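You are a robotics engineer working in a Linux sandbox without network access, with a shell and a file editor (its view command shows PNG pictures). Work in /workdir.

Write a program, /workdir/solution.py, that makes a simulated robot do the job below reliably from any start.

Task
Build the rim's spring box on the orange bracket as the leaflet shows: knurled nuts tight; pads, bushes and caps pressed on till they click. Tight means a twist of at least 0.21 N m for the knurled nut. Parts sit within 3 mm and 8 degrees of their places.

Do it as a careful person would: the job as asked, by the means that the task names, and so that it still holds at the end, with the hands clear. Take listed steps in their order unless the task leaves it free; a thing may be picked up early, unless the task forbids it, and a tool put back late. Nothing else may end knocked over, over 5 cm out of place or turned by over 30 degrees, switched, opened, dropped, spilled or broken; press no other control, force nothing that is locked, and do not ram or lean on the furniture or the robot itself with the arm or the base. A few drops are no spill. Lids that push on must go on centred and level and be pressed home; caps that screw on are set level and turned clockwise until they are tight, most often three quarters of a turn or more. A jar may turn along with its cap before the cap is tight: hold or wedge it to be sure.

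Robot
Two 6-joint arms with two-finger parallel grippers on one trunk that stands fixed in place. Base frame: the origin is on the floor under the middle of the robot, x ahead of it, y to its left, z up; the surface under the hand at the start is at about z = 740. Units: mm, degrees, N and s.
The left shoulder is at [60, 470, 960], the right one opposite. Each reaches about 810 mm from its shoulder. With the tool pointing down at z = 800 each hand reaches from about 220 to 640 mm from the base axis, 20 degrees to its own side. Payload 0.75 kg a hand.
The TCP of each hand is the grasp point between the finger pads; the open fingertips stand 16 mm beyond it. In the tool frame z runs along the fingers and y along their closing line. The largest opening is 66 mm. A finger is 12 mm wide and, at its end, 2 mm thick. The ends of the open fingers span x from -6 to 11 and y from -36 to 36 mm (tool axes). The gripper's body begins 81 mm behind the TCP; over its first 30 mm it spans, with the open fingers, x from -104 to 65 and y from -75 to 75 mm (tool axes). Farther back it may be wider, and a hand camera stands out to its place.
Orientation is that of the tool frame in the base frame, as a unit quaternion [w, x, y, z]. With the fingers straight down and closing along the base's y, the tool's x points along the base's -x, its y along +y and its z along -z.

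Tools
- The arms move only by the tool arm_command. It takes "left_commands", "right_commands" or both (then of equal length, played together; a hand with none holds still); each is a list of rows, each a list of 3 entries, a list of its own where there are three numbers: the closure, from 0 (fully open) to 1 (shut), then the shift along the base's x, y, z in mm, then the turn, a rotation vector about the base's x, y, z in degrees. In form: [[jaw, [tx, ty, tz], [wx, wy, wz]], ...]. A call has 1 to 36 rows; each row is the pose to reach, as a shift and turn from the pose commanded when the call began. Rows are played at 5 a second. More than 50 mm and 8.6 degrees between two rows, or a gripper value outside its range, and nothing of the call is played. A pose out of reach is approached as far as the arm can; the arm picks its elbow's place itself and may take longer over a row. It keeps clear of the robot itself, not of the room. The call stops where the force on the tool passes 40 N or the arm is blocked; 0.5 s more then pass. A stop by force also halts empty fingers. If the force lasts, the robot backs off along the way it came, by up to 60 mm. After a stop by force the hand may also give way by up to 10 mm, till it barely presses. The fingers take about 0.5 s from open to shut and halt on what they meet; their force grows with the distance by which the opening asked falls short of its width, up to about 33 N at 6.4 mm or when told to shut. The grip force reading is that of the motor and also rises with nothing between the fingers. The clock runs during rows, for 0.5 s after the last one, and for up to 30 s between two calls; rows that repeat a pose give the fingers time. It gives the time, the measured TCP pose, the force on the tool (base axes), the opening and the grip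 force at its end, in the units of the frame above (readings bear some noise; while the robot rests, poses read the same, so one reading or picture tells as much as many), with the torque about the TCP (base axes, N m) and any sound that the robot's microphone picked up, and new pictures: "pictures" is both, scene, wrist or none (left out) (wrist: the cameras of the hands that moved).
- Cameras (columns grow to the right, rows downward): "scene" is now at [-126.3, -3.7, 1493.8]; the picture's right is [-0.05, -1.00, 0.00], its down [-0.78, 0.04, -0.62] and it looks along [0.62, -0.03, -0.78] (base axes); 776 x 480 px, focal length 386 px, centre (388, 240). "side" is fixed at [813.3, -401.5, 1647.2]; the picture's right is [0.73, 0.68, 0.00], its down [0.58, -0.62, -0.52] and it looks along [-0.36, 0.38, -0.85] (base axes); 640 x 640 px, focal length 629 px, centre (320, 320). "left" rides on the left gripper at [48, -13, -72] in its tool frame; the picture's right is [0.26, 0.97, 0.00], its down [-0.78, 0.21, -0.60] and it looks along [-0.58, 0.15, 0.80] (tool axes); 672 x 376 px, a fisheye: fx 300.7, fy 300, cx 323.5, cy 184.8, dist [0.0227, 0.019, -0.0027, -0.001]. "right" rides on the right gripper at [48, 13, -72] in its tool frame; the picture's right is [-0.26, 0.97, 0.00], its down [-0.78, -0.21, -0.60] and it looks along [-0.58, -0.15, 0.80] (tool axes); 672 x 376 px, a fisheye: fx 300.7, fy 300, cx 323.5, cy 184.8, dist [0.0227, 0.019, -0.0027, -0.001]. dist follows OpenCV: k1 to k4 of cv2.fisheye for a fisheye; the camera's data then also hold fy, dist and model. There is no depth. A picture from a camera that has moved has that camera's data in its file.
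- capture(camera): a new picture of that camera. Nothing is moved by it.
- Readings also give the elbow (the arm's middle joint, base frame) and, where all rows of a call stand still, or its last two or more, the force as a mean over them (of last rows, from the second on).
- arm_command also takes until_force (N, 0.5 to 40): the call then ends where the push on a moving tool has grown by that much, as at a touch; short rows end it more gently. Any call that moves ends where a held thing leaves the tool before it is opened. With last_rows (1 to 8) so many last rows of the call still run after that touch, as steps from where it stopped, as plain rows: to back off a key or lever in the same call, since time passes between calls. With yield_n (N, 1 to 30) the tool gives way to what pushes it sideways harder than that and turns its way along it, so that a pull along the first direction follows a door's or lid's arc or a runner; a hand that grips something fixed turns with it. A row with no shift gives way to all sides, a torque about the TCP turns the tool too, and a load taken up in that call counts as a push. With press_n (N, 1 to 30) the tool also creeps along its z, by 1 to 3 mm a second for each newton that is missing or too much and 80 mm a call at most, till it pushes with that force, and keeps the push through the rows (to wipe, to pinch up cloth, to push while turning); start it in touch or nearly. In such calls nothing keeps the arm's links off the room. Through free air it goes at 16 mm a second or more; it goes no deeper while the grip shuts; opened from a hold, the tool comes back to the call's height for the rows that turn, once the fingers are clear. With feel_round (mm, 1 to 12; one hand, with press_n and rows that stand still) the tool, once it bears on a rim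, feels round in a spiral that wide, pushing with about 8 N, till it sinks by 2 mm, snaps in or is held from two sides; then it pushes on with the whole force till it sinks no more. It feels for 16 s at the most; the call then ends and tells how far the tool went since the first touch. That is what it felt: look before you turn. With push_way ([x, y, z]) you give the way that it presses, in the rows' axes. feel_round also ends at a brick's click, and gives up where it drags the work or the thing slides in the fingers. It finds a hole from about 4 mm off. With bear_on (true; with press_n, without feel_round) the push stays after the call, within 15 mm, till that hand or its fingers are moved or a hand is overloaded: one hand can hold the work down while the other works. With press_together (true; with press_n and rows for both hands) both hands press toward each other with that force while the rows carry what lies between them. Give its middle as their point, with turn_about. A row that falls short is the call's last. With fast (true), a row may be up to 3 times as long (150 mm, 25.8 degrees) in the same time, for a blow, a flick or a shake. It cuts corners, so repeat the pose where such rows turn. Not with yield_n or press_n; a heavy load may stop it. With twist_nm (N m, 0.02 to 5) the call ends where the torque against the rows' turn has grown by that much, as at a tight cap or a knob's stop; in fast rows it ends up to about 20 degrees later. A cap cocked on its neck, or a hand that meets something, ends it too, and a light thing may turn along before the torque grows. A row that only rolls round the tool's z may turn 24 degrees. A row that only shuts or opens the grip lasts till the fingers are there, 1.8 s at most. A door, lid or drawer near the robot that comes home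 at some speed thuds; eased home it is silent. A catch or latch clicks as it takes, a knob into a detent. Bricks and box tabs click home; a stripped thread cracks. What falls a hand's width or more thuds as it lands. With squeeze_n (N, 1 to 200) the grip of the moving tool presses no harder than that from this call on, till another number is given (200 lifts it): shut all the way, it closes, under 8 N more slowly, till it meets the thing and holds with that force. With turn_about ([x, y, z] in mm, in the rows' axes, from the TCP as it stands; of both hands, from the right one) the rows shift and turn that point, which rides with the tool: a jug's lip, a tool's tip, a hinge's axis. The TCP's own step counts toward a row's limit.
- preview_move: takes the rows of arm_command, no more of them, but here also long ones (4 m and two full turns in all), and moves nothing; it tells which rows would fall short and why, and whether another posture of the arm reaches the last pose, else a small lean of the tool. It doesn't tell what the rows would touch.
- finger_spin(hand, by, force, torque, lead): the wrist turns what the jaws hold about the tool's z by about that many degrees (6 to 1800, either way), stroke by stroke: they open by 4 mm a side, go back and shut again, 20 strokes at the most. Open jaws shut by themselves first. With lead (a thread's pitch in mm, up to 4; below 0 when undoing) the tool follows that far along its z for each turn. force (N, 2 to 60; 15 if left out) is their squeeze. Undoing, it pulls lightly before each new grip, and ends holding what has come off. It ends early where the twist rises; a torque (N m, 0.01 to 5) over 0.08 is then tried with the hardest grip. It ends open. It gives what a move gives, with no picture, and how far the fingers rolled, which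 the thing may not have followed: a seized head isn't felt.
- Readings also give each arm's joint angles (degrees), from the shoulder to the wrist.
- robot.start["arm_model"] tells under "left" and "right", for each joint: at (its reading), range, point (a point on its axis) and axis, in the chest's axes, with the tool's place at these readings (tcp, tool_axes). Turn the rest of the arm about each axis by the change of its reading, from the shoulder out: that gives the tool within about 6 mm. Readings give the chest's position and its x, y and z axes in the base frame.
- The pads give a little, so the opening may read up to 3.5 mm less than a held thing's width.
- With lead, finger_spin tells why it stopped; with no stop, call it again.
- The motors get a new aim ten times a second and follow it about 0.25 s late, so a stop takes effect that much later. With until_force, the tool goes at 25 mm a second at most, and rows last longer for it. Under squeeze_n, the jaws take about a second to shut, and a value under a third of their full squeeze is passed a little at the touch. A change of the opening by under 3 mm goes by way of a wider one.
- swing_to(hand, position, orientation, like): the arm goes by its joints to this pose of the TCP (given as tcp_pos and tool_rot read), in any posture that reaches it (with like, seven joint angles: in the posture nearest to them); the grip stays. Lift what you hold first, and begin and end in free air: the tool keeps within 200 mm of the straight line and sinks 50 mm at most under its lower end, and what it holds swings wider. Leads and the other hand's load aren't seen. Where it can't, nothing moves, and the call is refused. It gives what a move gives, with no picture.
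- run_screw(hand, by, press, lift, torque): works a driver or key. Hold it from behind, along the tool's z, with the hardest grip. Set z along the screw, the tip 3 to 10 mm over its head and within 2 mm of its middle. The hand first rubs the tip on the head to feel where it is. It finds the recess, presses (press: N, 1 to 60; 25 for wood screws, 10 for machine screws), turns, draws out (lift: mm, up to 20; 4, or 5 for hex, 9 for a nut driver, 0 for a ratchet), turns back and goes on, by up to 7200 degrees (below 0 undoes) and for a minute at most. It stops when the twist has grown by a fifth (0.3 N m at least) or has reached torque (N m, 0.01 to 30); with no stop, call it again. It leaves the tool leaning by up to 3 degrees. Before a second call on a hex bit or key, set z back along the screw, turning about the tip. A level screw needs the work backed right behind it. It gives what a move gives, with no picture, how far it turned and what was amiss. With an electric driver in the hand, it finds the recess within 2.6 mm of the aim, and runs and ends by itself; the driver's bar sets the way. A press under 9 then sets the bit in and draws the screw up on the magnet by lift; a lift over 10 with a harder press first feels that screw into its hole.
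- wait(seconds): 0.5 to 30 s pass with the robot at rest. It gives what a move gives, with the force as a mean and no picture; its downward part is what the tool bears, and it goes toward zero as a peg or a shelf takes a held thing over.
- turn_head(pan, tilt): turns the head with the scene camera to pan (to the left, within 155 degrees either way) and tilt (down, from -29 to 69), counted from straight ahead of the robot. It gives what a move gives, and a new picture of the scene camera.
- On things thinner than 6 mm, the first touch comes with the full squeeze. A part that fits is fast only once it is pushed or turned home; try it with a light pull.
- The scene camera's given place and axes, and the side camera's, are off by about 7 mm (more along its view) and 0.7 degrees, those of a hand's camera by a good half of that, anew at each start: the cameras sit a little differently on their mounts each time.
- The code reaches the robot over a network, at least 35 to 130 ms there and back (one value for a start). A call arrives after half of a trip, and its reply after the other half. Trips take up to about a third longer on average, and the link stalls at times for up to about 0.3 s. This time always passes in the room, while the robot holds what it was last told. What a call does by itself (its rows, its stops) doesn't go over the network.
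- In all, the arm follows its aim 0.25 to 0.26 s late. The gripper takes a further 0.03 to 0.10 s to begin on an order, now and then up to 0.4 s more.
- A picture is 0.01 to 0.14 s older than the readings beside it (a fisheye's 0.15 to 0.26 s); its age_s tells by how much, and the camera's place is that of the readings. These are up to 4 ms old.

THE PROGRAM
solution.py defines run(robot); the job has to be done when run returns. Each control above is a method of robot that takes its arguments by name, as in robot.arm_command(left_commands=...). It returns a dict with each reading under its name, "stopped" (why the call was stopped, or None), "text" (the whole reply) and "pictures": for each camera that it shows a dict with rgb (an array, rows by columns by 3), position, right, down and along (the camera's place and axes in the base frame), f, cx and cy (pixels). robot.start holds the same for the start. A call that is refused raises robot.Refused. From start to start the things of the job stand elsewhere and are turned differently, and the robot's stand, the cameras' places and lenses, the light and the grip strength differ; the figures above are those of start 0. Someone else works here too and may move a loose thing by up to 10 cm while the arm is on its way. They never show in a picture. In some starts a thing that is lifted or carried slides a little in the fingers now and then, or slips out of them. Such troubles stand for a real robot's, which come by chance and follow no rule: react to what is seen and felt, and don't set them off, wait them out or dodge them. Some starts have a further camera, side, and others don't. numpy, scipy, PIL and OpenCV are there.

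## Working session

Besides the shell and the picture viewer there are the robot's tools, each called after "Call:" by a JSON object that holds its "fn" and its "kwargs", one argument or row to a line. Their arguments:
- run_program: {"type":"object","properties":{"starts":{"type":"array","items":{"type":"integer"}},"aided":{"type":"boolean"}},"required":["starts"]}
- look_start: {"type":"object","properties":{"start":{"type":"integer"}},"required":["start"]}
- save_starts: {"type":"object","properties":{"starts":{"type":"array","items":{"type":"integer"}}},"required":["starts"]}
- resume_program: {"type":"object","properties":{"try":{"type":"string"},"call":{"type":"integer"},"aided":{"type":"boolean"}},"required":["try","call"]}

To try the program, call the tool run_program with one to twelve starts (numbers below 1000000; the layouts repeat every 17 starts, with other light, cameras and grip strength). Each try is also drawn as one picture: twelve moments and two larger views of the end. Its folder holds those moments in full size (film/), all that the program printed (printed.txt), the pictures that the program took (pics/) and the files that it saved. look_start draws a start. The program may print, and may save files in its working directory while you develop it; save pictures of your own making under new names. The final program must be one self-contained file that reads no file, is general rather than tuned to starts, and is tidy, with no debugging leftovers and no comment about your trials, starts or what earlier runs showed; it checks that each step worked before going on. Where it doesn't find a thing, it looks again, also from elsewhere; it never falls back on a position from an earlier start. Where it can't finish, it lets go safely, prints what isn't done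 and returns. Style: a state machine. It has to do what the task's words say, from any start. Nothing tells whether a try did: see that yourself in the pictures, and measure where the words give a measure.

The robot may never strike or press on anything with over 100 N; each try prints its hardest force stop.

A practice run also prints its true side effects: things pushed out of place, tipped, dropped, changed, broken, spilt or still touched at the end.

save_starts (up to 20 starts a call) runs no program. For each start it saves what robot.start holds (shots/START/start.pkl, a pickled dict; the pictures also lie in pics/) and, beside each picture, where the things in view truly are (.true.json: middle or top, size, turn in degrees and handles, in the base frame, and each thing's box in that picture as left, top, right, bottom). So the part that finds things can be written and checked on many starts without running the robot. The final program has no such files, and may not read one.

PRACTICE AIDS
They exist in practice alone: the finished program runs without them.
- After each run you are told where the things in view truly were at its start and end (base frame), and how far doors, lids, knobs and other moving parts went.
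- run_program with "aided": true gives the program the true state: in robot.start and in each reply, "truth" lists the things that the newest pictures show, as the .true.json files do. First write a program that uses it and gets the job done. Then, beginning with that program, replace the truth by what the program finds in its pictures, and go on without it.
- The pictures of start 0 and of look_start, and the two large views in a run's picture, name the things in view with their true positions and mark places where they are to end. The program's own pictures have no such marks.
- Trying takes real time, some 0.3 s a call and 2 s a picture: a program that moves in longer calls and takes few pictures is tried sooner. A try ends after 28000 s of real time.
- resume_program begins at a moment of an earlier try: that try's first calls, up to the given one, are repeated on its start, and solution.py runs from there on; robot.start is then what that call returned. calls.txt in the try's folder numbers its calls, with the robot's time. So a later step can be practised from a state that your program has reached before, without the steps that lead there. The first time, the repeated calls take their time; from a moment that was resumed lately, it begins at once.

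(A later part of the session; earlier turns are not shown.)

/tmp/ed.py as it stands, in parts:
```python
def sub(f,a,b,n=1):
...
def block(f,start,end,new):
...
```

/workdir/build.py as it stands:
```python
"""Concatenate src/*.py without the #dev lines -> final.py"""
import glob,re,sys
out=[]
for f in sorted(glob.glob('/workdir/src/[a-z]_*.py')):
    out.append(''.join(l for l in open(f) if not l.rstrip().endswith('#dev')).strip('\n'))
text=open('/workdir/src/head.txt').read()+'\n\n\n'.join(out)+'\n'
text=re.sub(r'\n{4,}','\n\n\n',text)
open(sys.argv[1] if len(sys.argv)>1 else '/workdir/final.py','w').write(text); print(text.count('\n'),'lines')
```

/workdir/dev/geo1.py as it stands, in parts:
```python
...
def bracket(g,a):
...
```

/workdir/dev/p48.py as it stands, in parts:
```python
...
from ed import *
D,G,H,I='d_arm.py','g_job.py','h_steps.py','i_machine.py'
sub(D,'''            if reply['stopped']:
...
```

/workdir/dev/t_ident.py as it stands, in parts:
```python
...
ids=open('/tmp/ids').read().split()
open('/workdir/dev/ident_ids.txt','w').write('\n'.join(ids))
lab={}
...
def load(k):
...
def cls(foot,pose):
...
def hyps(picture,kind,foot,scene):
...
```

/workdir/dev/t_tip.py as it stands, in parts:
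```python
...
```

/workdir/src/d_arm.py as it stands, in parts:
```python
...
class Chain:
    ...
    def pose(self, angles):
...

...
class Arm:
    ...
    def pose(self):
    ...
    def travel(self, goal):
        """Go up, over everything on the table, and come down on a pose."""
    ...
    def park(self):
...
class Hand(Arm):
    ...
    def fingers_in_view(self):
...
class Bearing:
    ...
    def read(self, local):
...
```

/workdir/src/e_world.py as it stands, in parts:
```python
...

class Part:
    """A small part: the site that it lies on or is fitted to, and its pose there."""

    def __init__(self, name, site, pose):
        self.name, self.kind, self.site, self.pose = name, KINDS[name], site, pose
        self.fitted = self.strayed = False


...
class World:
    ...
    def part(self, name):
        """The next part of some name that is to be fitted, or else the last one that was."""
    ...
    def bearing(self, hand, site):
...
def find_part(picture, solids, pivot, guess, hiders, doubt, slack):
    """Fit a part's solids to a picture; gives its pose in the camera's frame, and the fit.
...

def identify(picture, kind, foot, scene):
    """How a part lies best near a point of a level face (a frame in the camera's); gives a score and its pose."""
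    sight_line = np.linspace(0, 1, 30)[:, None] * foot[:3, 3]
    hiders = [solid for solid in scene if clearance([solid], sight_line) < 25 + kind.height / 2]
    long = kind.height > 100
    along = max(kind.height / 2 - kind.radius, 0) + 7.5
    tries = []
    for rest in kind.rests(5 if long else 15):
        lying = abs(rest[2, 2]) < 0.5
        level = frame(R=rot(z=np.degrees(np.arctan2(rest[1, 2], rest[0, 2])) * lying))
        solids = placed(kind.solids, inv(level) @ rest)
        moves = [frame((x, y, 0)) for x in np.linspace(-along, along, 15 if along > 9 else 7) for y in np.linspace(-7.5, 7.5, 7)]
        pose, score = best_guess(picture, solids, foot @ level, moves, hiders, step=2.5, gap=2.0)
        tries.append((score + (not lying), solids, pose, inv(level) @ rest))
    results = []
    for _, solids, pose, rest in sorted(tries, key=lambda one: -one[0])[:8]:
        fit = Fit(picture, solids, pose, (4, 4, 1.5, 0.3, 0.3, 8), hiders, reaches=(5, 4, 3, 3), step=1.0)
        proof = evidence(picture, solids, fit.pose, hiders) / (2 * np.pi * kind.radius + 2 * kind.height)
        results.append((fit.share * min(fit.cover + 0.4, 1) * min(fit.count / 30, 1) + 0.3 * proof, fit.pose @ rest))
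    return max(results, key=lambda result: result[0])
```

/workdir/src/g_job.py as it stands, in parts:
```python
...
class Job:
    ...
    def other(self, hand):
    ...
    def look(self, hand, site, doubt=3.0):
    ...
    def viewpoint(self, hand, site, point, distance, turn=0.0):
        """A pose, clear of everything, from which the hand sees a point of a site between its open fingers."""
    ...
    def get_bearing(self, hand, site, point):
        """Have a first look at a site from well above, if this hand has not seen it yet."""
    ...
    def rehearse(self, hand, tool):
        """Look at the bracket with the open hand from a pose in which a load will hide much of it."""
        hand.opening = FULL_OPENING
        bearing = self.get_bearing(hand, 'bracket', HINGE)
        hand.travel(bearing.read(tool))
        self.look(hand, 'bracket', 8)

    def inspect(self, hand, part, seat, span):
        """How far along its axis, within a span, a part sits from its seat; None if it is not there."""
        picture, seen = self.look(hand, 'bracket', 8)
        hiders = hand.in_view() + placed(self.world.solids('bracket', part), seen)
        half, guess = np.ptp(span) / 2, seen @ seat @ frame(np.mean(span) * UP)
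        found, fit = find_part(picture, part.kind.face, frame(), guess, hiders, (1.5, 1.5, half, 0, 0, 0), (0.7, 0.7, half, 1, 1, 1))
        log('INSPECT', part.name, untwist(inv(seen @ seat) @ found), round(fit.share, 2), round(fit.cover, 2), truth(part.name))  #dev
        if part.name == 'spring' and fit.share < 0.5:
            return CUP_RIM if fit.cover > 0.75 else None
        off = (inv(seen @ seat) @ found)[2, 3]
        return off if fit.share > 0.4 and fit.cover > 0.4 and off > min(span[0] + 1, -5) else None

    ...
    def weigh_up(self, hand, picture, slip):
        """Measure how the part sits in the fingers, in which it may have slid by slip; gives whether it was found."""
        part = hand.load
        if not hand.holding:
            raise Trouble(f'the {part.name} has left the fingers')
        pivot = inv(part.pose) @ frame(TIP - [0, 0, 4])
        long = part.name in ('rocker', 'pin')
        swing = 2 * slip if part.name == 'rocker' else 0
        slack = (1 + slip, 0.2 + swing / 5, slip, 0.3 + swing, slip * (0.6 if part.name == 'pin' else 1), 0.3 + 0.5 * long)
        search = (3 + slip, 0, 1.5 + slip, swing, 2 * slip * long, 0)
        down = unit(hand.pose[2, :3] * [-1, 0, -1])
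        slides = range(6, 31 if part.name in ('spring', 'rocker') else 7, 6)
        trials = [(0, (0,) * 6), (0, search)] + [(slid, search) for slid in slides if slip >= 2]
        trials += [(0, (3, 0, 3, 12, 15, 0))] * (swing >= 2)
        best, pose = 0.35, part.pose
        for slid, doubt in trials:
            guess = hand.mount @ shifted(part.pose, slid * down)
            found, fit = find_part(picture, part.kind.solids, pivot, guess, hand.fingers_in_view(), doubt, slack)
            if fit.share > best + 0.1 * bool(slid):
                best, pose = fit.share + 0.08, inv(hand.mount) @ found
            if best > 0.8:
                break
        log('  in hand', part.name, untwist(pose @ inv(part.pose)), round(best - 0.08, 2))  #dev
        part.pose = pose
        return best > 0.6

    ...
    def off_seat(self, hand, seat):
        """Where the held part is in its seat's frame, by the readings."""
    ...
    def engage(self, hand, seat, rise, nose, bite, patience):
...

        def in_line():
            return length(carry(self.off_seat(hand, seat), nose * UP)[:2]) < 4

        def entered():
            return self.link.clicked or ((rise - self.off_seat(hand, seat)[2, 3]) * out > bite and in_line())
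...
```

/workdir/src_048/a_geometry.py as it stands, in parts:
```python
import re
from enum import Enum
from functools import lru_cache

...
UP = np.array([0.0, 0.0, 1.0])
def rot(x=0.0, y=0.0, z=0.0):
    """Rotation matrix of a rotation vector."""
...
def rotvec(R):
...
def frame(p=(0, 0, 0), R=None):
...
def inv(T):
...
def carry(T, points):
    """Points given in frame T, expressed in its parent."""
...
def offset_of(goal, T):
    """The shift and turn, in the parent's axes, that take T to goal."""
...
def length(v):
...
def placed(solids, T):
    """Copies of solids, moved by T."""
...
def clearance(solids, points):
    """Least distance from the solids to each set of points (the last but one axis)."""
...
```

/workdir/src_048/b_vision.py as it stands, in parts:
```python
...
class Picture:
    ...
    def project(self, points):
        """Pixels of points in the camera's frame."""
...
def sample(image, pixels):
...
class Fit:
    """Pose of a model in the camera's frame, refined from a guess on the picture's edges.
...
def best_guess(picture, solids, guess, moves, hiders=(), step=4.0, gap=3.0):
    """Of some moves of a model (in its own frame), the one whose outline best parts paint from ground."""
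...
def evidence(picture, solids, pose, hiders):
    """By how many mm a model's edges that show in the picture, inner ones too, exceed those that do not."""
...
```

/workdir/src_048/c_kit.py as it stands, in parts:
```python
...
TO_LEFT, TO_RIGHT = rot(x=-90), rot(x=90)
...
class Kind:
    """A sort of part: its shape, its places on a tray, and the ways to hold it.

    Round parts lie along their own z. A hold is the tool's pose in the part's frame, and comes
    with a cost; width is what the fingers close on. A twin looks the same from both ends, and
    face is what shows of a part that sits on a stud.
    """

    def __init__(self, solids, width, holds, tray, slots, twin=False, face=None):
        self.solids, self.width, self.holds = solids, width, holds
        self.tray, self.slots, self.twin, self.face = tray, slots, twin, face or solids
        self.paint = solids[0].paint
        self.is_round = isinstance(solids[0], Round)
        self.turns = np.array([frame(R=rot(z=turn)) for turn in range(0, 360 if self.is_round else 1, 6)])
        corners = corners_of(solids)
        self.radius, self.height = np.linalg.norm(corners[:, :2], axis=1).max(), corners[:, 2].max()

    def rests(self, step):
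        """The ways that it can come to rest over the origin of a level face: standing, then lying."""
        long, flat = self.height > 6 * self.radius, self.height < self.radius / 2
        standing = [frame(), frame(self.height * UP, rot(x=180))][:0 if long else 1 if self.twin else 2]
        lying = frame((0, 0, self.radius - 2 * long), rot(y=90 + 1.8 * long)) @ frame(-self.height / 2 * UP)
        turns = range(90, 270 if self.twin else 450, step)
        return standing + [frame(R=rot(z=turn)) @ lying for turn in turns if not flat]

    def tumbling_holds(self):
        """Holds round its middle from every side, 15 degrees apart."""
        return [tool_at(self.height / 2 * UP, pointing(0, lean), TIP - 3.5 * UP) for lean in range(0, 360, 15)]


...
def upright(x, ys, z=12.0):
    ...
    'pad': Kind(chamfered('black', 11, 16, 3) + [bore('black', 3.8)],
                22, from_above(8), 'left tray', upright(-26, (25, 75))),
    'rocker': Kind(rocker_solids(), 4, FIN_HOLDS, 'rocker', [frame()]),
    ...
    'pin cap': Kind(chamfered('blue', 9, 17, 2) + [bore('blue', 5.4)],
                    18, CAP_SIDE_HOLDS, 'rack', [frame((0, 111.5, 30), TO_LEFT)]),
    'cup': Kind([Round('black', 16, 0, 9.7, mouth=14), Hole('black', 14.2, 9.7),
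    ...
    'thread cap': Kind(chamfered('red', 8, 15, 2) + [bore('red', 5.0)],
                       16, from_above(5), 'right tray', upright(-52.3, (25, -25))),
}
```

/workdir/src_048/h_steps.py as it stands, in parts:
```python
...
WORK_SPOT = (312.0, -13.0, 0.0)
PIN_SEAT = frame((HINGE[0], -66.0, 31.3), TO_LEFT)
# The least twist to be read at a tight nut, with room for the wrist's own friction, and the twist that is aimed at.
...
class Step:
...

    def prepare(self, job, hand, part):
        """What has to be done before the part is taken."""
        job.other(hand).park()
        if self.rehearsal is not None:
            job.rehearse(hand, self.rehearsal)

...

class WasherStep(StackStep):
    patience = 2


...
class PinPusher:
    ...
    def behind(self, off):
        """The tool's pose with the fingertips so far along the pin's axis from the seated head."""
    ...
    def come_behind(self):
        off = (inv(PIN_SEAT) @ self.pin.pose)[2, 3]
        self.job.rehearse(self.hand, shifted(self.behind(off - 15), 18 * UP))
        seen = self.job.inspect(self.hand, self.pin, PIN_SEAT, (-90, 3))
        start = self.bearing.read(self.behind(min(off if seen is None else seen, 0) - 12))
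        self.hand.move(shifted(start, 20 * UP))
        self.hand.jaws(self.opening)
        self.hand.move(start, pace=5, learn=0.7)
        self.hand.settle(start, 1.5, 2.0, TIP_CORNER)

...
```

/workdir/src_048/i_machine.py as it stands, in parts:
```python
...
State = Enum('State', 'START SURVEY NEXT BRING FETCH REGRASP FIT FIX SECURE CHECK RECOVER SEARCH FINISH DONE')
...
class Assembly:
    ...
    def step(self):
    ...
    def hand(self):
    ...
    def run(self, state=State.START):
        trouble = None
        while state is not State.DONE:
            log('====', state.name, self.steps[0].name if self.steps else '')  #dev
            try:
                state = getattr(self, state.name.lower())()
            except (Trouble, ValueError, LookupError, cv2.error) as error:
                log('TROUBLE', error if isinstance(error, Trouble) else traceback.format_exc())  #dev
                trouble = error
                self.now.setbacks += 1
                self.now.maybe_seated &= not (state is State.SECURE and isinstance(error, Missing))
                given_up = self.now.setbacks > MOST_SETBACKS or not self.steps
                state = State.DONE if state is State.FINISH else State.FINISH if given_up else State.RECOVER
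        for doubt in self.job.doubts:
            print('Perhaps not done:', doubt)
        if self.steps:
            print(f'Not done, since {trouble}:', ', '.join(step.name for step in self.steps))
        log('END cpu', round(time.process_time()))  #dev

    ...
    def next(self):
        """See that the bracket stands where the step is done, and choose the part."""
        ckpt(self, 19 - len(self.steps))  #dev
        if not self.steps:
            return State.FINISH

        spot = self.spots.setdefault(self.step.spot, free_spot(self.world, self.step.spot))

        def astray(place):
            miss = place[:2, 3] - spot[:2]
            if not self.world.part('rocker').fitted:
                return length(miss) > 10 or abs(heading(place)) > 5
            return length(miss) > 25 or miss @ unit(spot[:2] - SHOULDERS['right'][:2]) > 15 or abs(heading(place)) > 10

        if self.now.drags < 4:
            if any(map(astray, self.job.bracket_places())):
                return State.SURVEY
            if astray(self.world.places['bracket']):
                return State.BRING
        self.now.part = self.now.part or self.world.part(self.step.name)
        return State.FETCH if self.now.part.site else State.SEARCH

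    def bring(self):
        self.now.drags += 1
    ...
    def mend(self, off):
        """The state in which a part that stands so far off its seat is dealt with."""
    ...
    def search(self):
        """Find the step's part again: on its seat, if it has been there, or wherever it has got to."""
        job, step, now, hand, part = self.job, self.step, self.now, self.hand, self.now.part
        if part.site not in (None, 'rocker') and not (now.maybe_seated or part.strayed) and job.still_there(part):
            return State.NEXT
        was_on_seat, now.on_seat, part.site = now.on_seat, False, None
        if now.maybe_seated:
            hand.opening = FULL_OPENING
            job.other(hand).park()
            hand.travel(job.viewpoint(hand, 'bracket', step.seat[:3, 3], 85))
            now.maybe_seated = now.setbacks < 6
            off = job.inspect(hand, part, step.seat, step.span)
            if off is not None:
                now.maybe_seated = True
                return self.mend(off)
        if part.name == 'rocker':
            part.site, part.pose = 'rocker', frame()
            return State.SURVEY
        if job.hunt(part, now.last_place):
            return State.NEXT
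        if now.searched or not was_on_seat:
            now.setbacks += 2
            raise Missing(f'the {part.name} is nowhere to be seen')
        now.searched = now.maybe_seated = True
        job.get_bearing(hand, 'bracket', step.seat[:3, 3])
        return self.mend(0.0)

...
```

```bash
cd /workdir; cat > /tmp/e1.py <<'E'
import sys; sys.path.insert(0,'/workdir/dev')
from ed import *
# 1. tiled inspection of the pin
sub('g_job.py','''        half, guess = np.ptp(span) / 2, seen @ seat @ frame(np.mean(span) * UP)
        found, fit = find_part(picture, part.kind.face, frame(), guess, hiders, (1.5, 1.5, half, 0, 0, 0), (0.7, 0.7, half, 1, 1, 1))
''','''        stretches = np.linspace(*span, 2 + int(np.ptp(span) / 18) * (part.kind.height > 100))
        half = (stretches[1] - stretches[0]) / 2
        fits = [find_part(picture, part.kind.face, frame(), seen @ seat @ frame((start + half) * UP), hiders,
                          (1.5, 1.5, half, 0, 0, 0), (0.7, 0.7, half, 1, 1, 1)) for start in stretches[:-1]]
        found, fit = max(fits, key=lambda pair: pair[1].share)
''')
sub('h_steps.py','''        start = self.bearing.read(self.behind(min(off if seen is None else seen, 0) - 12))
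''','''        off = min(off, seen or 0)
        start = self.bearing.read(self.behind((min(off, -76) if off < -20 else off) - 12))
''')
# 2. room for the right arm at the hinge
sub('h_steps.py','''    def prepare(self, job, hand, part):
        """What has to be done before the part is taken."""
''','''    def is_cramped(self, job):
        """Whether the bracket stands so near the robot that its body will be in an arm's way."""
        return False

    def prepare(self, job, hand, part):
        """What has to be done before the part is taken."""
''')
sub('h_steps.py','''    def prepare(self, job, hand, part):
        hand.park()
        job.rehearse(job.other(hand), self.lookout)
        job.rehearse(hand, self.rehearsal)
''','''    def post_watcher(self, job):
        job.hands['left'].park()
        job.rehearse(job.hands['right'], self.lookout)

    def is_cramped(self, job):
        self.post_watcher(job)
        return (job.hands['right'].bearings['bracket'].place @ PIN_SEAT)[0, 3] < NEAREST_HINGE

    def prepare(self, job, hand, part):
        self.post_watcher(job)
        job.rehearse(hand, self.rehearsal)
''')
sub('h_steps.py','''PIN_SEAT = frame(''','''# The least x, by the right hand's readings, at which it can work at the hinge.
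NEAREST_HINGE = 255.0
PIN_SEAT = frame(''')
sub('i_machine.py','''                return State.BRING
        self.now.part''','''                return State.BRING
            if spot[0] < self.step.spot[0] + 20 and self.step.is_cramped(self.job):
                self.spots[self.step.spot] = spot + (14, 0, 0)
                return State.BRING
        self.now.part''')
# 3. washer tipping
sub('h_steps.py','''class WasherStep(StackStep):
    patience = 2
''','''class WasherStep(StackStep):
    bite, patience = 3.5, 2
''')
sub('g_job.py','''        best, pose = 0.35, part.pose
        for slid, doubt in trials:
''','''        best, pose = 0.35, part.pose
        if part.name == 'washer' and slip >= 1:
            found, fit = find_part(picture, part.kind.solids, pivot, hand.mount @ part.pose, hand.fingers_in_view(),
                                   (3, 0, 1.5, 0, 0, 0), (2, 0.2, 1, 0.3, 8, 0.3))
            if fit.share > 0.75 and length(offset_of(found, hand.mount @ part.pose)[3:]) > 9:
                part.pose = inv(hand.mount) @ found
                log('  TIPPED', rotvec(part.pose[:3, :3] @ pose[:3, :3].T))  #dev
                return True
        for slid, doubt in trials:
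''')
sub('g_job.py','''        def in_line():
            return length(carry(self.off_seat(hand, seat), nose * UP)[:2]) < 4
''','''        def in_line():
            off = self.off_seat(hand, seat)
            return length(carry(off, nose * UP)[:2]) < 4 and off[2, 2] > np.cos(np.radians(15))
''')
# 4. search
sub('i_machine.py','''            hand.opening = FULL_OPENING
            job.other(hand).park()
            hand.travel(job.viewpoint(hand, 'bracket', step.seat[:3, 3], 85))
            now.maybe_seated = now.setbacks < 6
''','''            job.come_over(hand, step.seat)
            now.maybe_seated = now.setbacks < 6
''')
sub('i_machine.py','''        job.get_bearing(hand, 'bracket', step.seat[:3, 3])
        return self.mend(0.0)''','''        job.come_over(hand, step.seat)
        job.look(hand, 'bracket', 30)
        return self.mend(0.0)''')
sub('g_job.py','''    def inspect(self, hand, part, seat, span):''','''    def come_over(self, hand, seat):
        """Bring an open hand to where it sees a seat on the bracket."""
        hand.opening = FULL_OPENING
        self.other(hand).park()
        hand.travel(self.viewpoint(hand, 'bracket', seat[:3, 3], 85))

    def inspect(self, hand, part, seat, span):''')
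sub('i_machine.py','''                trouble = error
''','''                trouble = error
                print(f'Setback in {state.name}: {error}')
''')
E
python3 /tmp/e1.py; python3 -c "
import sys; sys.path.insert(0,'src'); import i_machine"; python3 dev/t_tip.py | head -40
```

```text
start102 v294 share 0.81 [(0.82, 0.0, 0.1, -0.3), (0.74, 3.0, 0.4, -0.5), (0.73, -2.0, -0.0, -0.4)]
start102 v310 share 0.91 [(0.91, 1.0, 0.1, -0.5), (0.91, 1.0, -0.0, -0.3), (0.86, 2.0, 0.2, -0.8)]
start104 v321 share 0.86 [(0.88, 0.0, -0.1, -0.3), (0.86, 3.0, 0.3, -0.7), (0.86, 1.0, 0.1, -0.5)]
start104 v337 share 0.94 [(0.94, 0.0, 0.0, -0.2), (0.92, 3.0, 0.4, -1.0), (0.92, 2.0, 0.2, -0.6)]
start105 v320 share 0.83 [(0.85, 2.0, 0.3, -0.7), (0.83, 1.0, 0.1, -0.4), (0.82, 0.0, -0.0, -0.3)]
start105 v336 share 0.86 [(0.86, 1.0, 0.1, -0.4), (0.86, 0.0, -0.2, -0.1), (0.85, 2.0, 0.2, -0.7)]
start107 v317 share 0.97 [(0.97, -1.0, -0.0, 0.1), (0.96, 0.0, 0.1, -0.1), (0.96, -3.0, -0.2, 0.4)]
start107 v325 share 0.94 [(0.94, 1.0, 0.1, -0.3), (0.92, 3.0, 0.3, -0.6), (0.86, -2.0, -0.1, -0.2)]
start107 v339 share 0.95 [(0.96, 2.0, 0.2, -0.7), (0.96, 1.0, 0.1, -0.4), (0.96, 1.0, 0.0, -0.2)]
start108 v298 share 0.9 [(0.9, 1.0, 0.1, -0.1), (0.86, -3.0, -0.1, 0.2), (0.54, 11.0, 0.7, 0.4)]
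start108 v312 share 0.76 [(0.82, -6.0, 0.0, -0.1), (0.77, -13.0, 0.1, 0.2), (0.71, -28.0, 0.2, 0.1)]
start108 v319 share 0.76 [(0.72, -1.0, 0.2, -0.4), (0.72, -5.0, -0.2, -0.3), (0.71, -3.0, -0.0, -0.4)]
start110 v339 share 0.91 [(0.91, 1.0, 0.1, -0.4), (0.9, -1.0, -0.1, 0.0), (0.88, -3.0, -0.2, 0.2)]
start110 v345 share 0.88 [(0.88, 0.0, 0.1, -0.1), (0.88, -2.0, -0.1, 0.2), (0.88, -4.0, -0.2, 0.4)]
start110 v361 share 0.97 [(0.97, 1.0, -0.1, 0.0), (0.96, 2.0, 0.0, -0.3), (0.96, -1.0, -0.1, 0.2)]
start111 v346 share 0.79 [(0.85, 3.0, 0.6, -0.9), (0.85, 1.0, 0.3, -0.6), (0.58, -2.0, -0.0, -0.4)]
start111 v362 share 0.94 [(0.94, 1.0, 0.1, -0.3), (0.92, 2.0, 0.2, -0.4), (0.91, 3.0, 0.3, -0.6)]
start112 v313 share 0.96 [(0.96, 1.0, 0.1, -0.2), (0.96, 0.0, -0.0, -0.0), (0.94, 3.0, 0.3, -0.4)]
start112 v329 share 0.91 [(0.91, -1.0, 0.0, 0.2), (0.9, 0.0, 0.1, -0.1), (0.87, -4.0, 0.0, 0.4)]
start114 v303 share 0.92 [(0.92, -1.0, 0.1, -0.3), (0.82, -2.0, 0.0, -0.1), (0.65, -6.0, -0.0, 0.2)]
start114 v317 share 0.76 [(0.95, -19.0, 0.1, -0.4), (0.94, -15.0, 0.1, -0.5), (0.92, -24.0, -0.0, -0.3)]
start114 v397 share 0.55 [(0.87, -12.0, 0.5, 0.4), (0.82, -8.0, 0.5, -0.4), (0.8, -10.0, 0.4, -0.0)]
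start116 v305 share 0.92 [(0.92, 1.0, -0.0, 0.1), (0.86, 3.0, 0.1, -0.2), (0.85, 4.0, 0.2, -0.4)]
start116 v319 share 0.83 [(0.86, 2.0, 0.2, -0.6), (0.85, 3.0, 0.3, -0.7), (0.83, 1.0, 0.1, -0.3)]
start117 v296 share 0.85 [(0.85, 2.0, 0.4, -1.1), (0.85, 1.0, 0.2, -0.6), (0.83, 0.0, 0.0, -0.3)]
start117 v312 share 0.9 [(0.9, 1.0, -0.1, -0.1), (0.88, 3.0, 0.1, -0.7), (0.88, 2.0, -0.1, -0.2)]
start118 v312 share 0.86 [(0.86, 0.0, -0.0, -0.2), (0.86, -1.0, -0.1, -0.1), (0.79, -2.0, -0.2, 0.2)]
start118 v328 share 0.94 [(0.95, 1.0, 0.1, -0.2), (0.94, 2.0, 0.2, -0.5), (0.94, 0.0, -0.0, -0.0)]
start118 v338 share 0.92 [(0.92, 1.0, 0.2, -0.5), (0.92, 1.0, 0.0, -0.3), (0.92, 0.0, -0.1, -0.1)]
```

```bash
cd /workdir; ls -la /tmp/hyps.pkl /tmp/ids; cat dev/zoompart.py; python3 dev/zoompart.py 12 $(cat dev/ident_ids.txt | tr '\n' ' ')
```

```text
-rw-r--r-- 1 agent agent 1207272 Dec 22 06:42 /tmp/hyps.pkl
-rw-r--r-- 1 agent agent    1123 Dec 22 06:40 /tmp/ids
"""zoompart.py cols run:id ... : raw crops round the first item"""
import sys,glob; sys.path.insert(0,'/workdir/dev')
from viz import *
from e_world import *
ims=[]
for a in sys.argv[2:]:
    run,n=a.split(':'); f=glob.glob(f'/workdir/runs/{run}/v{int(n):03d}_*.pkl')[0]; d=pickle.load(open(f,'rb')); pic=Picture(d['data'],d['gains'])
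    it=min(d['items'],key=lambda it:length(it[1][:3,3]))
    c=pic.project(carry(it[1],corners_of(it[0]).mean(0))); r=36
    im=cv2.getRectSubPix(d['data']['rgb'],(2*r,2*r),tuple(map(float,c)))[::-1,::-1]
    im=cv2.resize(np.ascontiguousarray(im),None,fx=2.6,fy=2.6,interpolation=cv2.INTER_CUBIC)
    cv2.putText(im,str(len(ims))+" "+run[1:3]+"_"+run[9:]+':'+n,(4,14),0,0.5,(255,255,0),1); ims.append(im)
mont(ims,int(sys.argv[1]),flip=False)
```

View /workdir/m.png

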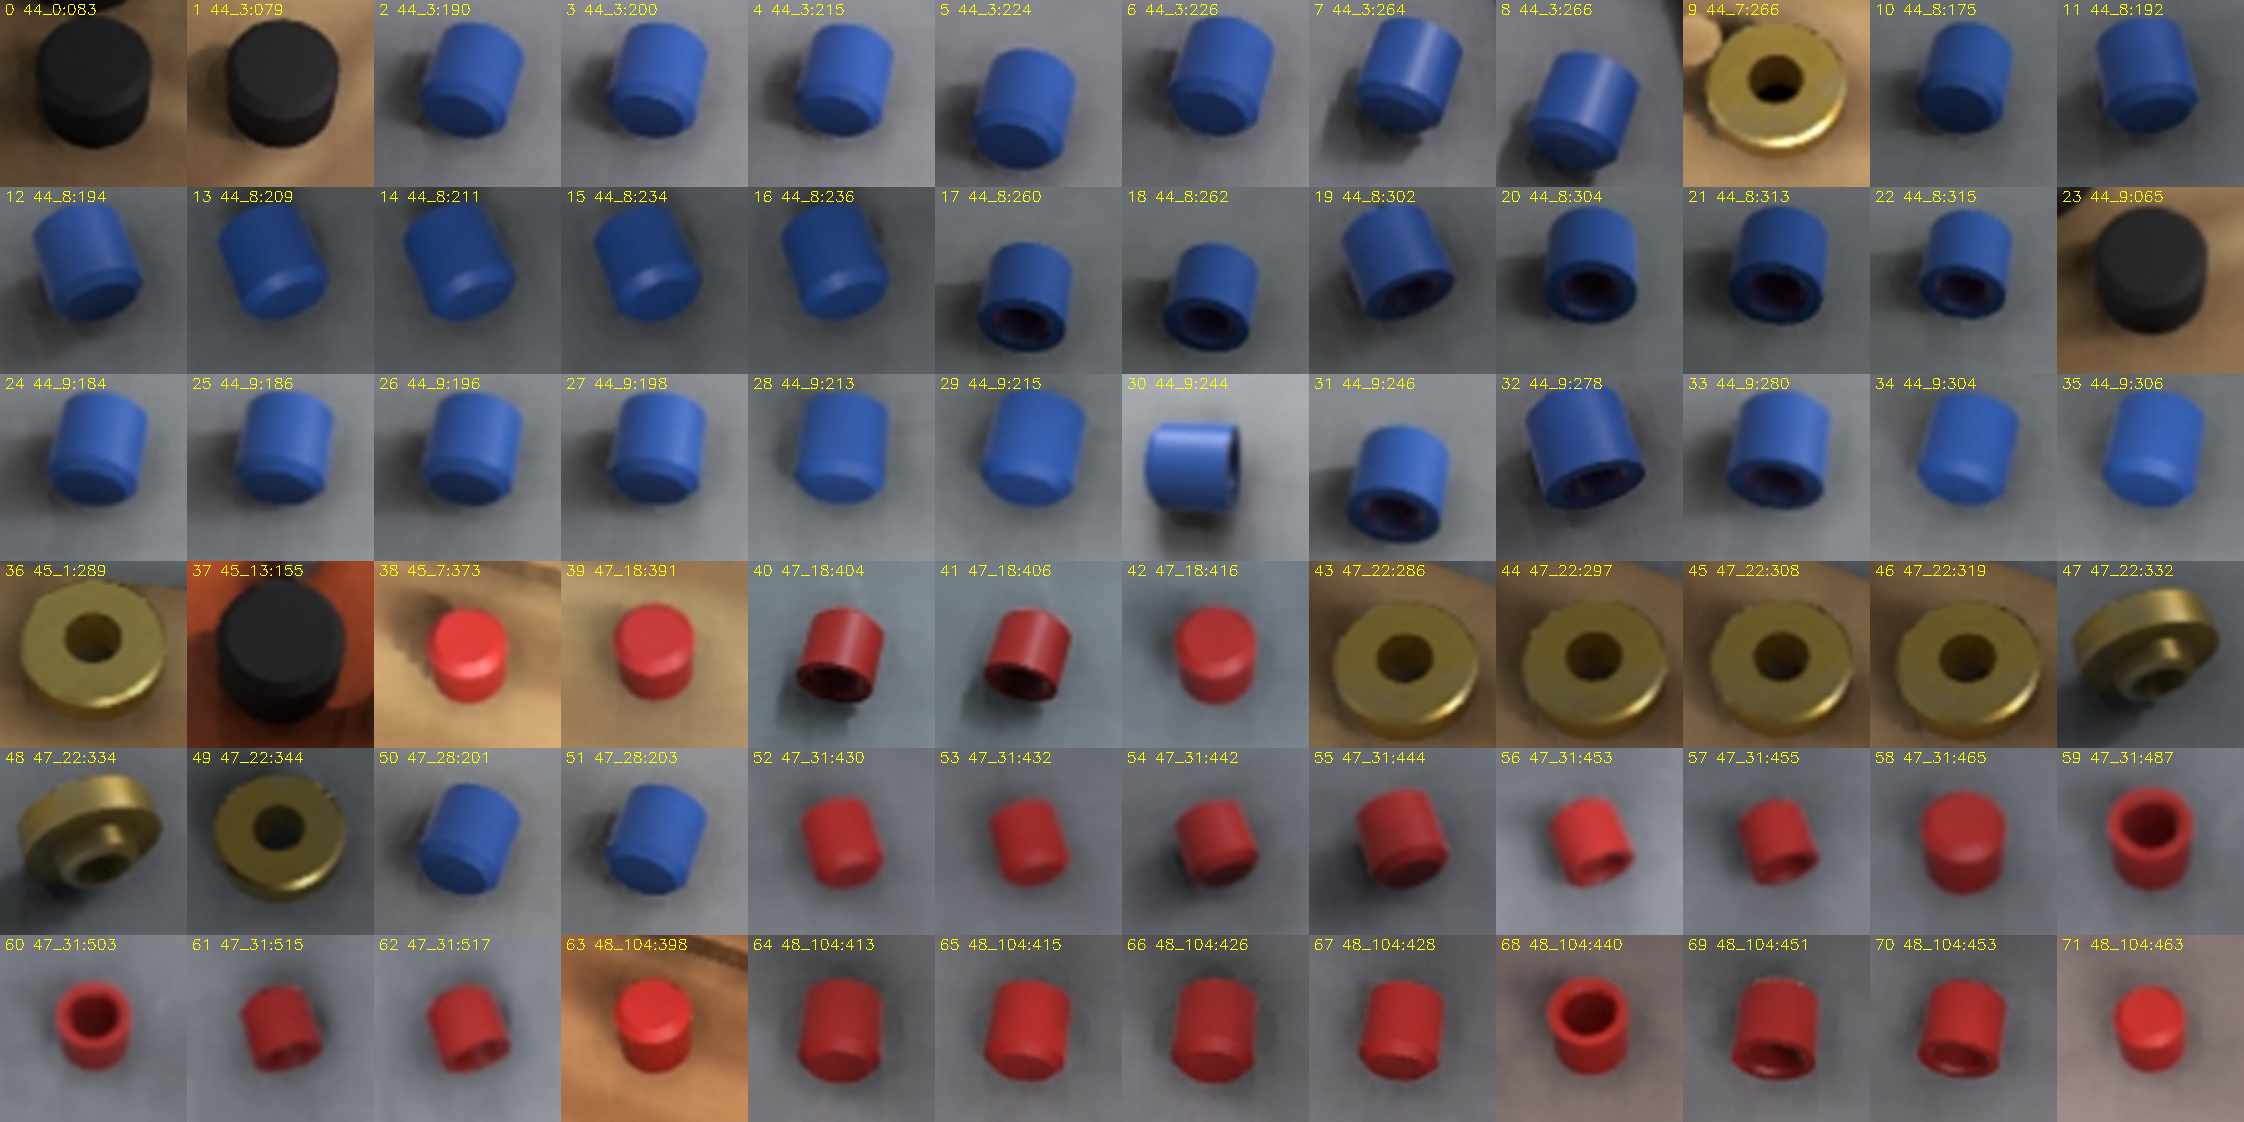

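```bash
cd /workdir; cat > dev/t_end.py <<'E'
import sys; sys.path.insert(0,'/workdir/dev')
from t_ident import *
R=pickle.load(open('/tmp/hyps.pkl','rb'))
ring=np.array([rot(z=t)[:,0] for t in range(0,360,20)])
def uneven(pic,kind,pose,share):
    near=kind.height*(pose[:3,2]@pose[:3,3]<0)
    pts=np.array([ring*r*share*kind.radius for r in (0.1,0.35,0.6,0.8,1.0)])+near*UP
    v=sample(pic.rgb,pic.project(carry(pose,pts))).sum(-1)
    lo,mid,hi=np.percentile(v,[8,50,92])
    ringv=sample(pic.rgb,pic.project(carry(pose,ring[None]*0.8*kind.radius+near*UP))).sum(-1)
    return (hi-lo)/(mid+30), np.median(v[:3])/np.median(ringv)
for k in range(len(ids)):
    pic,kind,foot,scene=load(k); out,hiders=R[k]
    if kind.paint=='brass': continue
    for o in out: o['s']=o['share']*min(o['cover']+.4,1)*min(o['count']/30,1)+.3*o['proof']
    pair='UD' if lab[k] in 'UD' else 'CO'
    s=''
    for c in pair:
        oo=[o for o in out if o['c']==c]
        if oo:
            o=max(oo,key=lambda o:o['s'])
            s+='  %s s%.2f p%.2f u%.2f u%.2f d%.2f'%(c,o['s'],o['proof'],uneven(pic,kind,o['pose'],0.42)[0],*uneven(pic,kind,o['pose'],0.58))
    print(k,kind.paint,lab[k],s)
E
python3 dev/t_end.py | sort -k3,3 -k1,1n
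```

```text
2 blue C   C s1.20 p0.66 u0.10 u0.13 d0.71  O s1.11 p0.51 u0.10 u0.30 d0.95
3 blue C   C s1.20 p0.65 u0.13 u0.16 d0.67  O s1.14 p0.49 u0.12 u0.28 d0.97
4 blue C   C s1.08 p0.63 u0.12 u0.15 d0.68  O s0.98 p0.49 u0.12 u0.25 d0.94
5 blue C   C s1.19 p0.64 u0.09 u0.12 d0.74  O s1.15 p0.48 u0.08 u0.32 d0.86
6 blue C   C s1.20 p0.65 u0.09 u0.12 d0.73  O s1.16 p0.53 u0.10 u0.32 d0.95
7 blue C   C s1.18 p0.70 u0.14 u0.17 d0.79  O s1.10 p0.65 u0.33 u0.49 d0.89
8 blue C   C s1.20 p0.69 u0.12 u0.18 d0.79  O s1.08 p0.64 u0.35 u0.51 d0.84
10 blue C   C s1.17 p0.76 u0.17 u0.21 d0.64  O s0.91 p0.48 u0.13 u0.21 d0.87
11 blue C   C s1.20 p0.66 u0.12 u0.16 d0.68  O s1.17 p0.57 u0.29 u0.56 d0.88
12 blue C   C s1.20 p0.65 u0.14 u0.18 d0.73  O s1.15 p0.57 u0.32 u0.52 d0.81
13 blue C   C s1.19 p0.70 u0.08 u0.11 d0.89  O s1.14 p0.65 u0.28 u0.43 d0.94
14 blue C   C s1.18 p0.65 u0.06 u0.08 d0.94  O s1.13 p0.60 u0.27 u0.40 d1.01
15 blue C   C s1.18 p0.65 u0.07 u0.09 d0.94  O s1.15 p0.54 u0.14 u0.34 d0.94
16 blue C   C s1.19 p0.69 u0.07 u0.10 d0.89  O s1.14 p0.61 u0.24 u0.40 d0.94
24 blue C   C s1.21 p0.69 u0.13 u0.15 d0.63  O s1.16 p0.53 u0.26 u0.52 d0.81
25 blue C   C s1.19 p0.64 u0.12 u0.16 d0.68  O s1.16 p0.53 u0.28 u0.53 d0.91
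26 blue C   C s1.21 p0.71 u0.12 u0.14 d0.67  O s1.17 p0.58 u0.26 u0.50 d0.79
27 blue C   C s1.18 p0.64 u0.10 u0.13 d0.67  O s1.16 p0.56 u0.20 u0.40 d0.94
28 blue C   C s1.15 p0.58 u0.06 u0.07 d0.81  O s1.16 p0.53 u0.21 u0.39 d0.96
29 blue C   C s1.14 p0.57 u0.07 u0.10 d0.81  O s1.08 p0.52 u0.31 u0.44 d0.93
34 blue C   C s1.16 p0.60 u0.07 u0.09 d0.88  O s1.06 p0.57 u0.21 u0.34 d0.98
35 blue C   C s1.15 p0.59 u0.07 u0.11 d0.88  O s1.05 p0.54 u0.23 u0.35 d0.97
50 blue C   C s1.18 p0.59 u0.10 u0.13 d0.75  O s1.15 p0.52 u0.13 u0.31 d0.94
51 blue C   C s1.18 p0.60 u0.09 u0.11 d0.74  O s1.16 p0.53 u0.13 u0.34 d0.91
52 red C   C s1.20 p0.66 u0.05 u0.10 d0.75  O s1.23 p0.76 u0.33 u0.42 d0.95
53 red C   C s1.20 p0.68 u0.06 u0.12 d0.75  O s1.24 p0.79 u0.32 u0.40 d0.99
54 red C   C s1.20 p0.67 u0.10 u0.24 d0.57  O s1.22 p0.72 u0.47 u0.60 d0.92
55 red C   C s1.20 p0.67 u0.10 u0.21 d0.56  O s1.17 p0.63 u0.39 u0.51 d0.88
64 red C   C s1.18 p0.69 u0.09 u0.12 d0.76  O s1.19 p0.63 u0.20 u0.39 d1.01
65 red C   C s1.20 p0.78 u0.06 u0.08 d0.73  O s1.24 p0.79 u0.29 u0.45 d0.92
66 red C   C s1.19 p0.69 u0.08 u0.11 d0.76  O s1.20 p0.66 u0.15 u0.33 d1.02
67 red C   C s1.24 p0.83 u0.07 u0.11 d0.71  O s1.24 p0.83 u0.39 u0.51 d0.95
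59 red D   U s1.21 p1.04 u0.52 u1.00 d0.39  D s1.23 p0.87 u0.33 u0.55 d0.37
60 red D   U s1.20 p1.07 u0.35 u0.76 d0.40  D s1.23 p0.89 u0.24 u0.49 d0.38
68 red D   U s1.21 p1.05 u0.52 u1.00 d0.43  D s1.23 p0.87 u0.31 u0.53 d0.38
17 blue O   C s1.23 p0.81 u0.57 u0.60 d0.70  O s1.19 p0.72 u0.68 u0.78 d0.50
18 blue O   C s1.19 p0.79 u0.47 u0.53 d0.85  O s1.17 p0.70 u0.65 u0.75 d0.58
19 blue O   C s1.15 p0.63 u0.26 u0.41 d0.59  O s1.23 p0.81 u0.40 u0.39 d0.57
20 blue O   C s1.21 p0.84 u1.03 u0.90 d0.65  O s1.21 p0.73 u0.94 u1.17 d0.39
21 blue O   C s1.20 p0.78 u0.77 u0.72 d0.74  O s1.19 p0.69 u0.85 u1.03 d0.40
22 blue O   C s1.06 p0.80 u0.58 u0.62 d0.79  O s1.04 p0.69 u0.73 u0.78 d0.62
30 blue O   C s0.95 p0.69 u0.48 u0.57 d0.59  O s1.23 p0.87 u0.50 u0.46 d0.59
31 blue O   C s1.18 p0.68 u0.40 u0.44 d0.78  O s1.17 p0.67 u0.63 u0.64 d0.56
32 blue O   C s1.13 p0.63 u0.22 u0.31 d0.65  O s1.24 p0.79 u0.47 u0.43 d0.54
33 blue O   C s1.17 p0.70 u0.33 u0.43 d0.81  O s1.21 p0.69 u0.58 u0.62 d0.55
40 red O   C s1.20 p0.86 u0.35 u0.54 d0.35  O s1.32 p1.07 u0.27 u0.41 d0.38
41 red O   C s1.18 p0.85 u0.39 u0.63 d0.32  O s1.33 p1.10 u0.20 u0.47 d0.38
56 red O   C s1.12 p0.63 u0.32 u0.41 d0.85  O s1.26 p0.86 u0.33 u0.39 d0.91
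57 red O   C s1.14 p0.64 u0.36 u0.42 d0.89  O s1.25 p0.85 u0.30 u0.40 d0.86
61 red O   C s1.15 p0.67 u0.23 u0.32 d0.82  O s1.28 p0.92 u0.23 u0.22 d0.86
62 red O   C s1.15 p0.65 u0.21 u0.30 d0.90  O s1.28 p0.92 u0.22 u0.22 d0.95
69 red O   C s1.18 p0.73 u0.58 u0.60 d0.98  O s1.29 p0.97 u0.45 u0.62 d0.84
70 red O   C s1.17 p0.69 u0.44 u0.50 d1.18  O s1.31 p1.04 u0.31 u0.47 d0.90
0 black U   U s1.11 p0.63 u0.06 u0.07 d0.96  D s1.11 p0.40 u0.06 u0.07 d1.01
1 black U   U s1.20 p0.74 u0.05 u0.07 d0.97  D s1.14 p0.47 u0.05 u0.07 d1.03
23 black U   U s1.14 p0.60 u0.04 u0.06 d0.92  D s1.10 p0.34 u0.05 u0.06 d1.01
37 black U   U s0.80 p0.53 u0.02 u0.03 d1.00  D s0.98 p0.26 u0.02 u0.03 d1.01
38 red U   U s1.13 p0.81 u0.01 u0.01 d1.07  D s1.06 p0.60 u0.01 u0.02 d1.02
39 red U   U s1.01 p0.53 u0.01 u0.01 d1.02  D s1.07 p0.54 u0.01 u0.01 d1.05
42 red U   U s1.18 p0.80 u0.01 u0.02 d1.02  D s1.17 p0.61 u0.01 u0.02 d1.03
58 red U   U s1.13 p0.60 u0.02 u0.02 d1.03  D s1.18 p0.60 u0.02 u0.03 d1.04
63 red U   U s1.07 p0.71 u0.03 u0.04 d1.12  D s1.11 p0.54 u0.03 u0.04 d1.05
71 red U   U s1.21 p0.82 u0.01 u0.02 d1.05  D s1.20 p0.67 u0.01 u0.02 d1.03
```

```bash
cd /workdir; cat > /tmp/e2.py <<'E'
import sys; sys.path.insert(0,'/workdir/dev')
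from ed import *
block('e_world.py','def identify(',None,'''def unevenness(picture, kind, pose):
    """By what share the brightness varies over the middle of a round part's upper end."""
    ring = np.array([rot(z=turn)[:, 0] for turn in range(0, 360, 20)])
    points = np.array([ring * share * kind.radius for share in (0.05, 0.18, 0.3, 0.4, 0.5)]) + kind.height * UP
    low, middle, high = np.percentile(sample(picture.rgb, picture.project(carry(pose, points))).sum(-1), [8, 50, 92])
    return (high - low) / (middle + 30)


def identify(picture, kind, foot, scene):
    """How a part lies best near a point of a level face (a frame in the camera's); gives a score and its pose."""
    sight_line = np.linspace(0, 1, 30)[:, None] * foot[:3, 3]
    hiders = [solid for solid in scene if clearance([solid], sight_line) < 25 + kind.height / 2]
    long = kind.height > 100
    along = max(kind.height / 2 - kind.radius, 0) + 7.5
    moves = [frame((x, y, 0)) for x in np.linspace(-along, along, 15 if along > 9 else 7) for y in np.linspace(-7.5, 7.5, 7)]

    def roughly(rest):
        lying = abs(rest[2, 2]) < 0.5
        level = frame(R=rot(z=np.degrees(np.arctan2(rest[1, 2], rest[0, 2])) * lying))
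        base, score = best_guess(picture, placed(kind.solids, inv(level) @ rest), foot @ level, moves, hiders, step=2.5, gap=2.0)
        return score + (not lying), base, inv(level) @ rest

    def closely(base, rest):
        solids = placed(kind.solids, rest)
        fit = Fit(picture, solids, base, (4, 4, 1.5, 0.3, 0.3, 8), hiders, reaches=(5, 4, 3, 3), step=1.0)
        proof = evidence(picture, solids, fit.pose, hiders) / (2 * np.pi * kind.radius + 2 * kind.height)
        return Find(fit.share * min(fit.cover + 0.4, 1) * min(fit.count / 30, 1) + 0.3 * proof, proof, fit.pose @ rest, rest)

    tries = sorted(map(roughly, kind.rests(5 if long else 15)), key=lambda one: -one[0])[:8]
    finds = sorted((closely(base, rest) for _, base, rest in tries), key=lambda find: -find.score)
    best = finds[0]
    if kind.twin or long:
        return best.score, best.pose

    # Which end faces the camera: a cap's closed end is evenly lit, and other parts differ in their inner edges.
    finds.append(closely(best.pose @ inv(best.rest), best.rest @ frame(kind.height * UP, rot(x=180))))
    axis = best.pose[:3, 2] * -np.sign(best.pose[:3, 2] @ best.pose[:3, 3])
    upper, lower = (max(finds, key=lambda find: find.score + 9 * (way * axis @ find.pose[:3, 2] > 0.8)) for way in (1, -1))
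    if kind.closed:
        shows_upper = unevenness(picture, kind, upper.pose) < 0.21
    else:
        shows_upper = upper.score - lower.score + 0.6 * (upper.proof - lower.proof) > -0.05
    return best.score, (upper if shows_upper else lower).pose
''')
sub('e_world.py','''class Part:
''','''Find = namedtuple('Find', 'score proof pose rest')


class Part:
''')
sub('a_geometry.py','import re\n','import re\nfrom collections import namedtuple\n')
sub('c_kit.py','''    with a cost; width is what the fingers close on. A twin looks the same from both ends, and
    face is what shows of a part that sits on a stud.
''','''    with a cost; width is what the fingers close on. A twin looks the same from both ends, a closed
    part has no hole in its upper end, and face is what shows of a part that sits on a stud.
''')
sub('c_kit.py','twin=False, face=None):','twin=False, closed=False, face=None):')
sub('c_kit.py','self.tray, self.slots, self.twin, self.face = tray, slots, twin, face or solids','self.tray, self.slots, self.twin, self.closed, self.face = tray, slots, twin, closed, face or solids')
sub('c_kit.py',"upright(-26, (25, 75))),","upright(-26, (25, 75)), closed=True),")
sub('c_kit.py',"[frame((0, 111.5, 30), TO_LEFT)]),","[frame((0, 111.5, 30), TO_LEFT)], closed=True),")
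sub('c_kit.py',"upright(-52.3, (25, -25))),","upright(-52.3, (25, -25)), closed=True),")
E
python3 /tmp/e2.py; cat > dev/t_ident2.py <<'E'
import sys; sys.path.insert(0,'/workdir/dev')
from t_ident import *
bad=0
for k in range(len(ids)):
    pic,kind,foot,scene=load(k); s,pose=identify(pic,kind,foot,scene); c=cls(foot,pose)
    if c!=lab[k]: bad+=1; print(k,lab[k],c,round(s,2))
print(bad)
E
time python3 dev/t_ident2.py
```

```text
22 O D 1.11
1
real	0m56.383s
user	0m56.147s
sys	0m0.280s
```

```bash
cd /workdir; rm -rf src_049; cp -r src src_049; python3 build.py; python3 -c "import final"; cat solution.py; df -h . | tail -1
```

```text
2528 lines
import sys; sys.path.insert(0,'/workdir/src')
from i_machine import *
/dev/vda        252G   24G   58G  30% /
```

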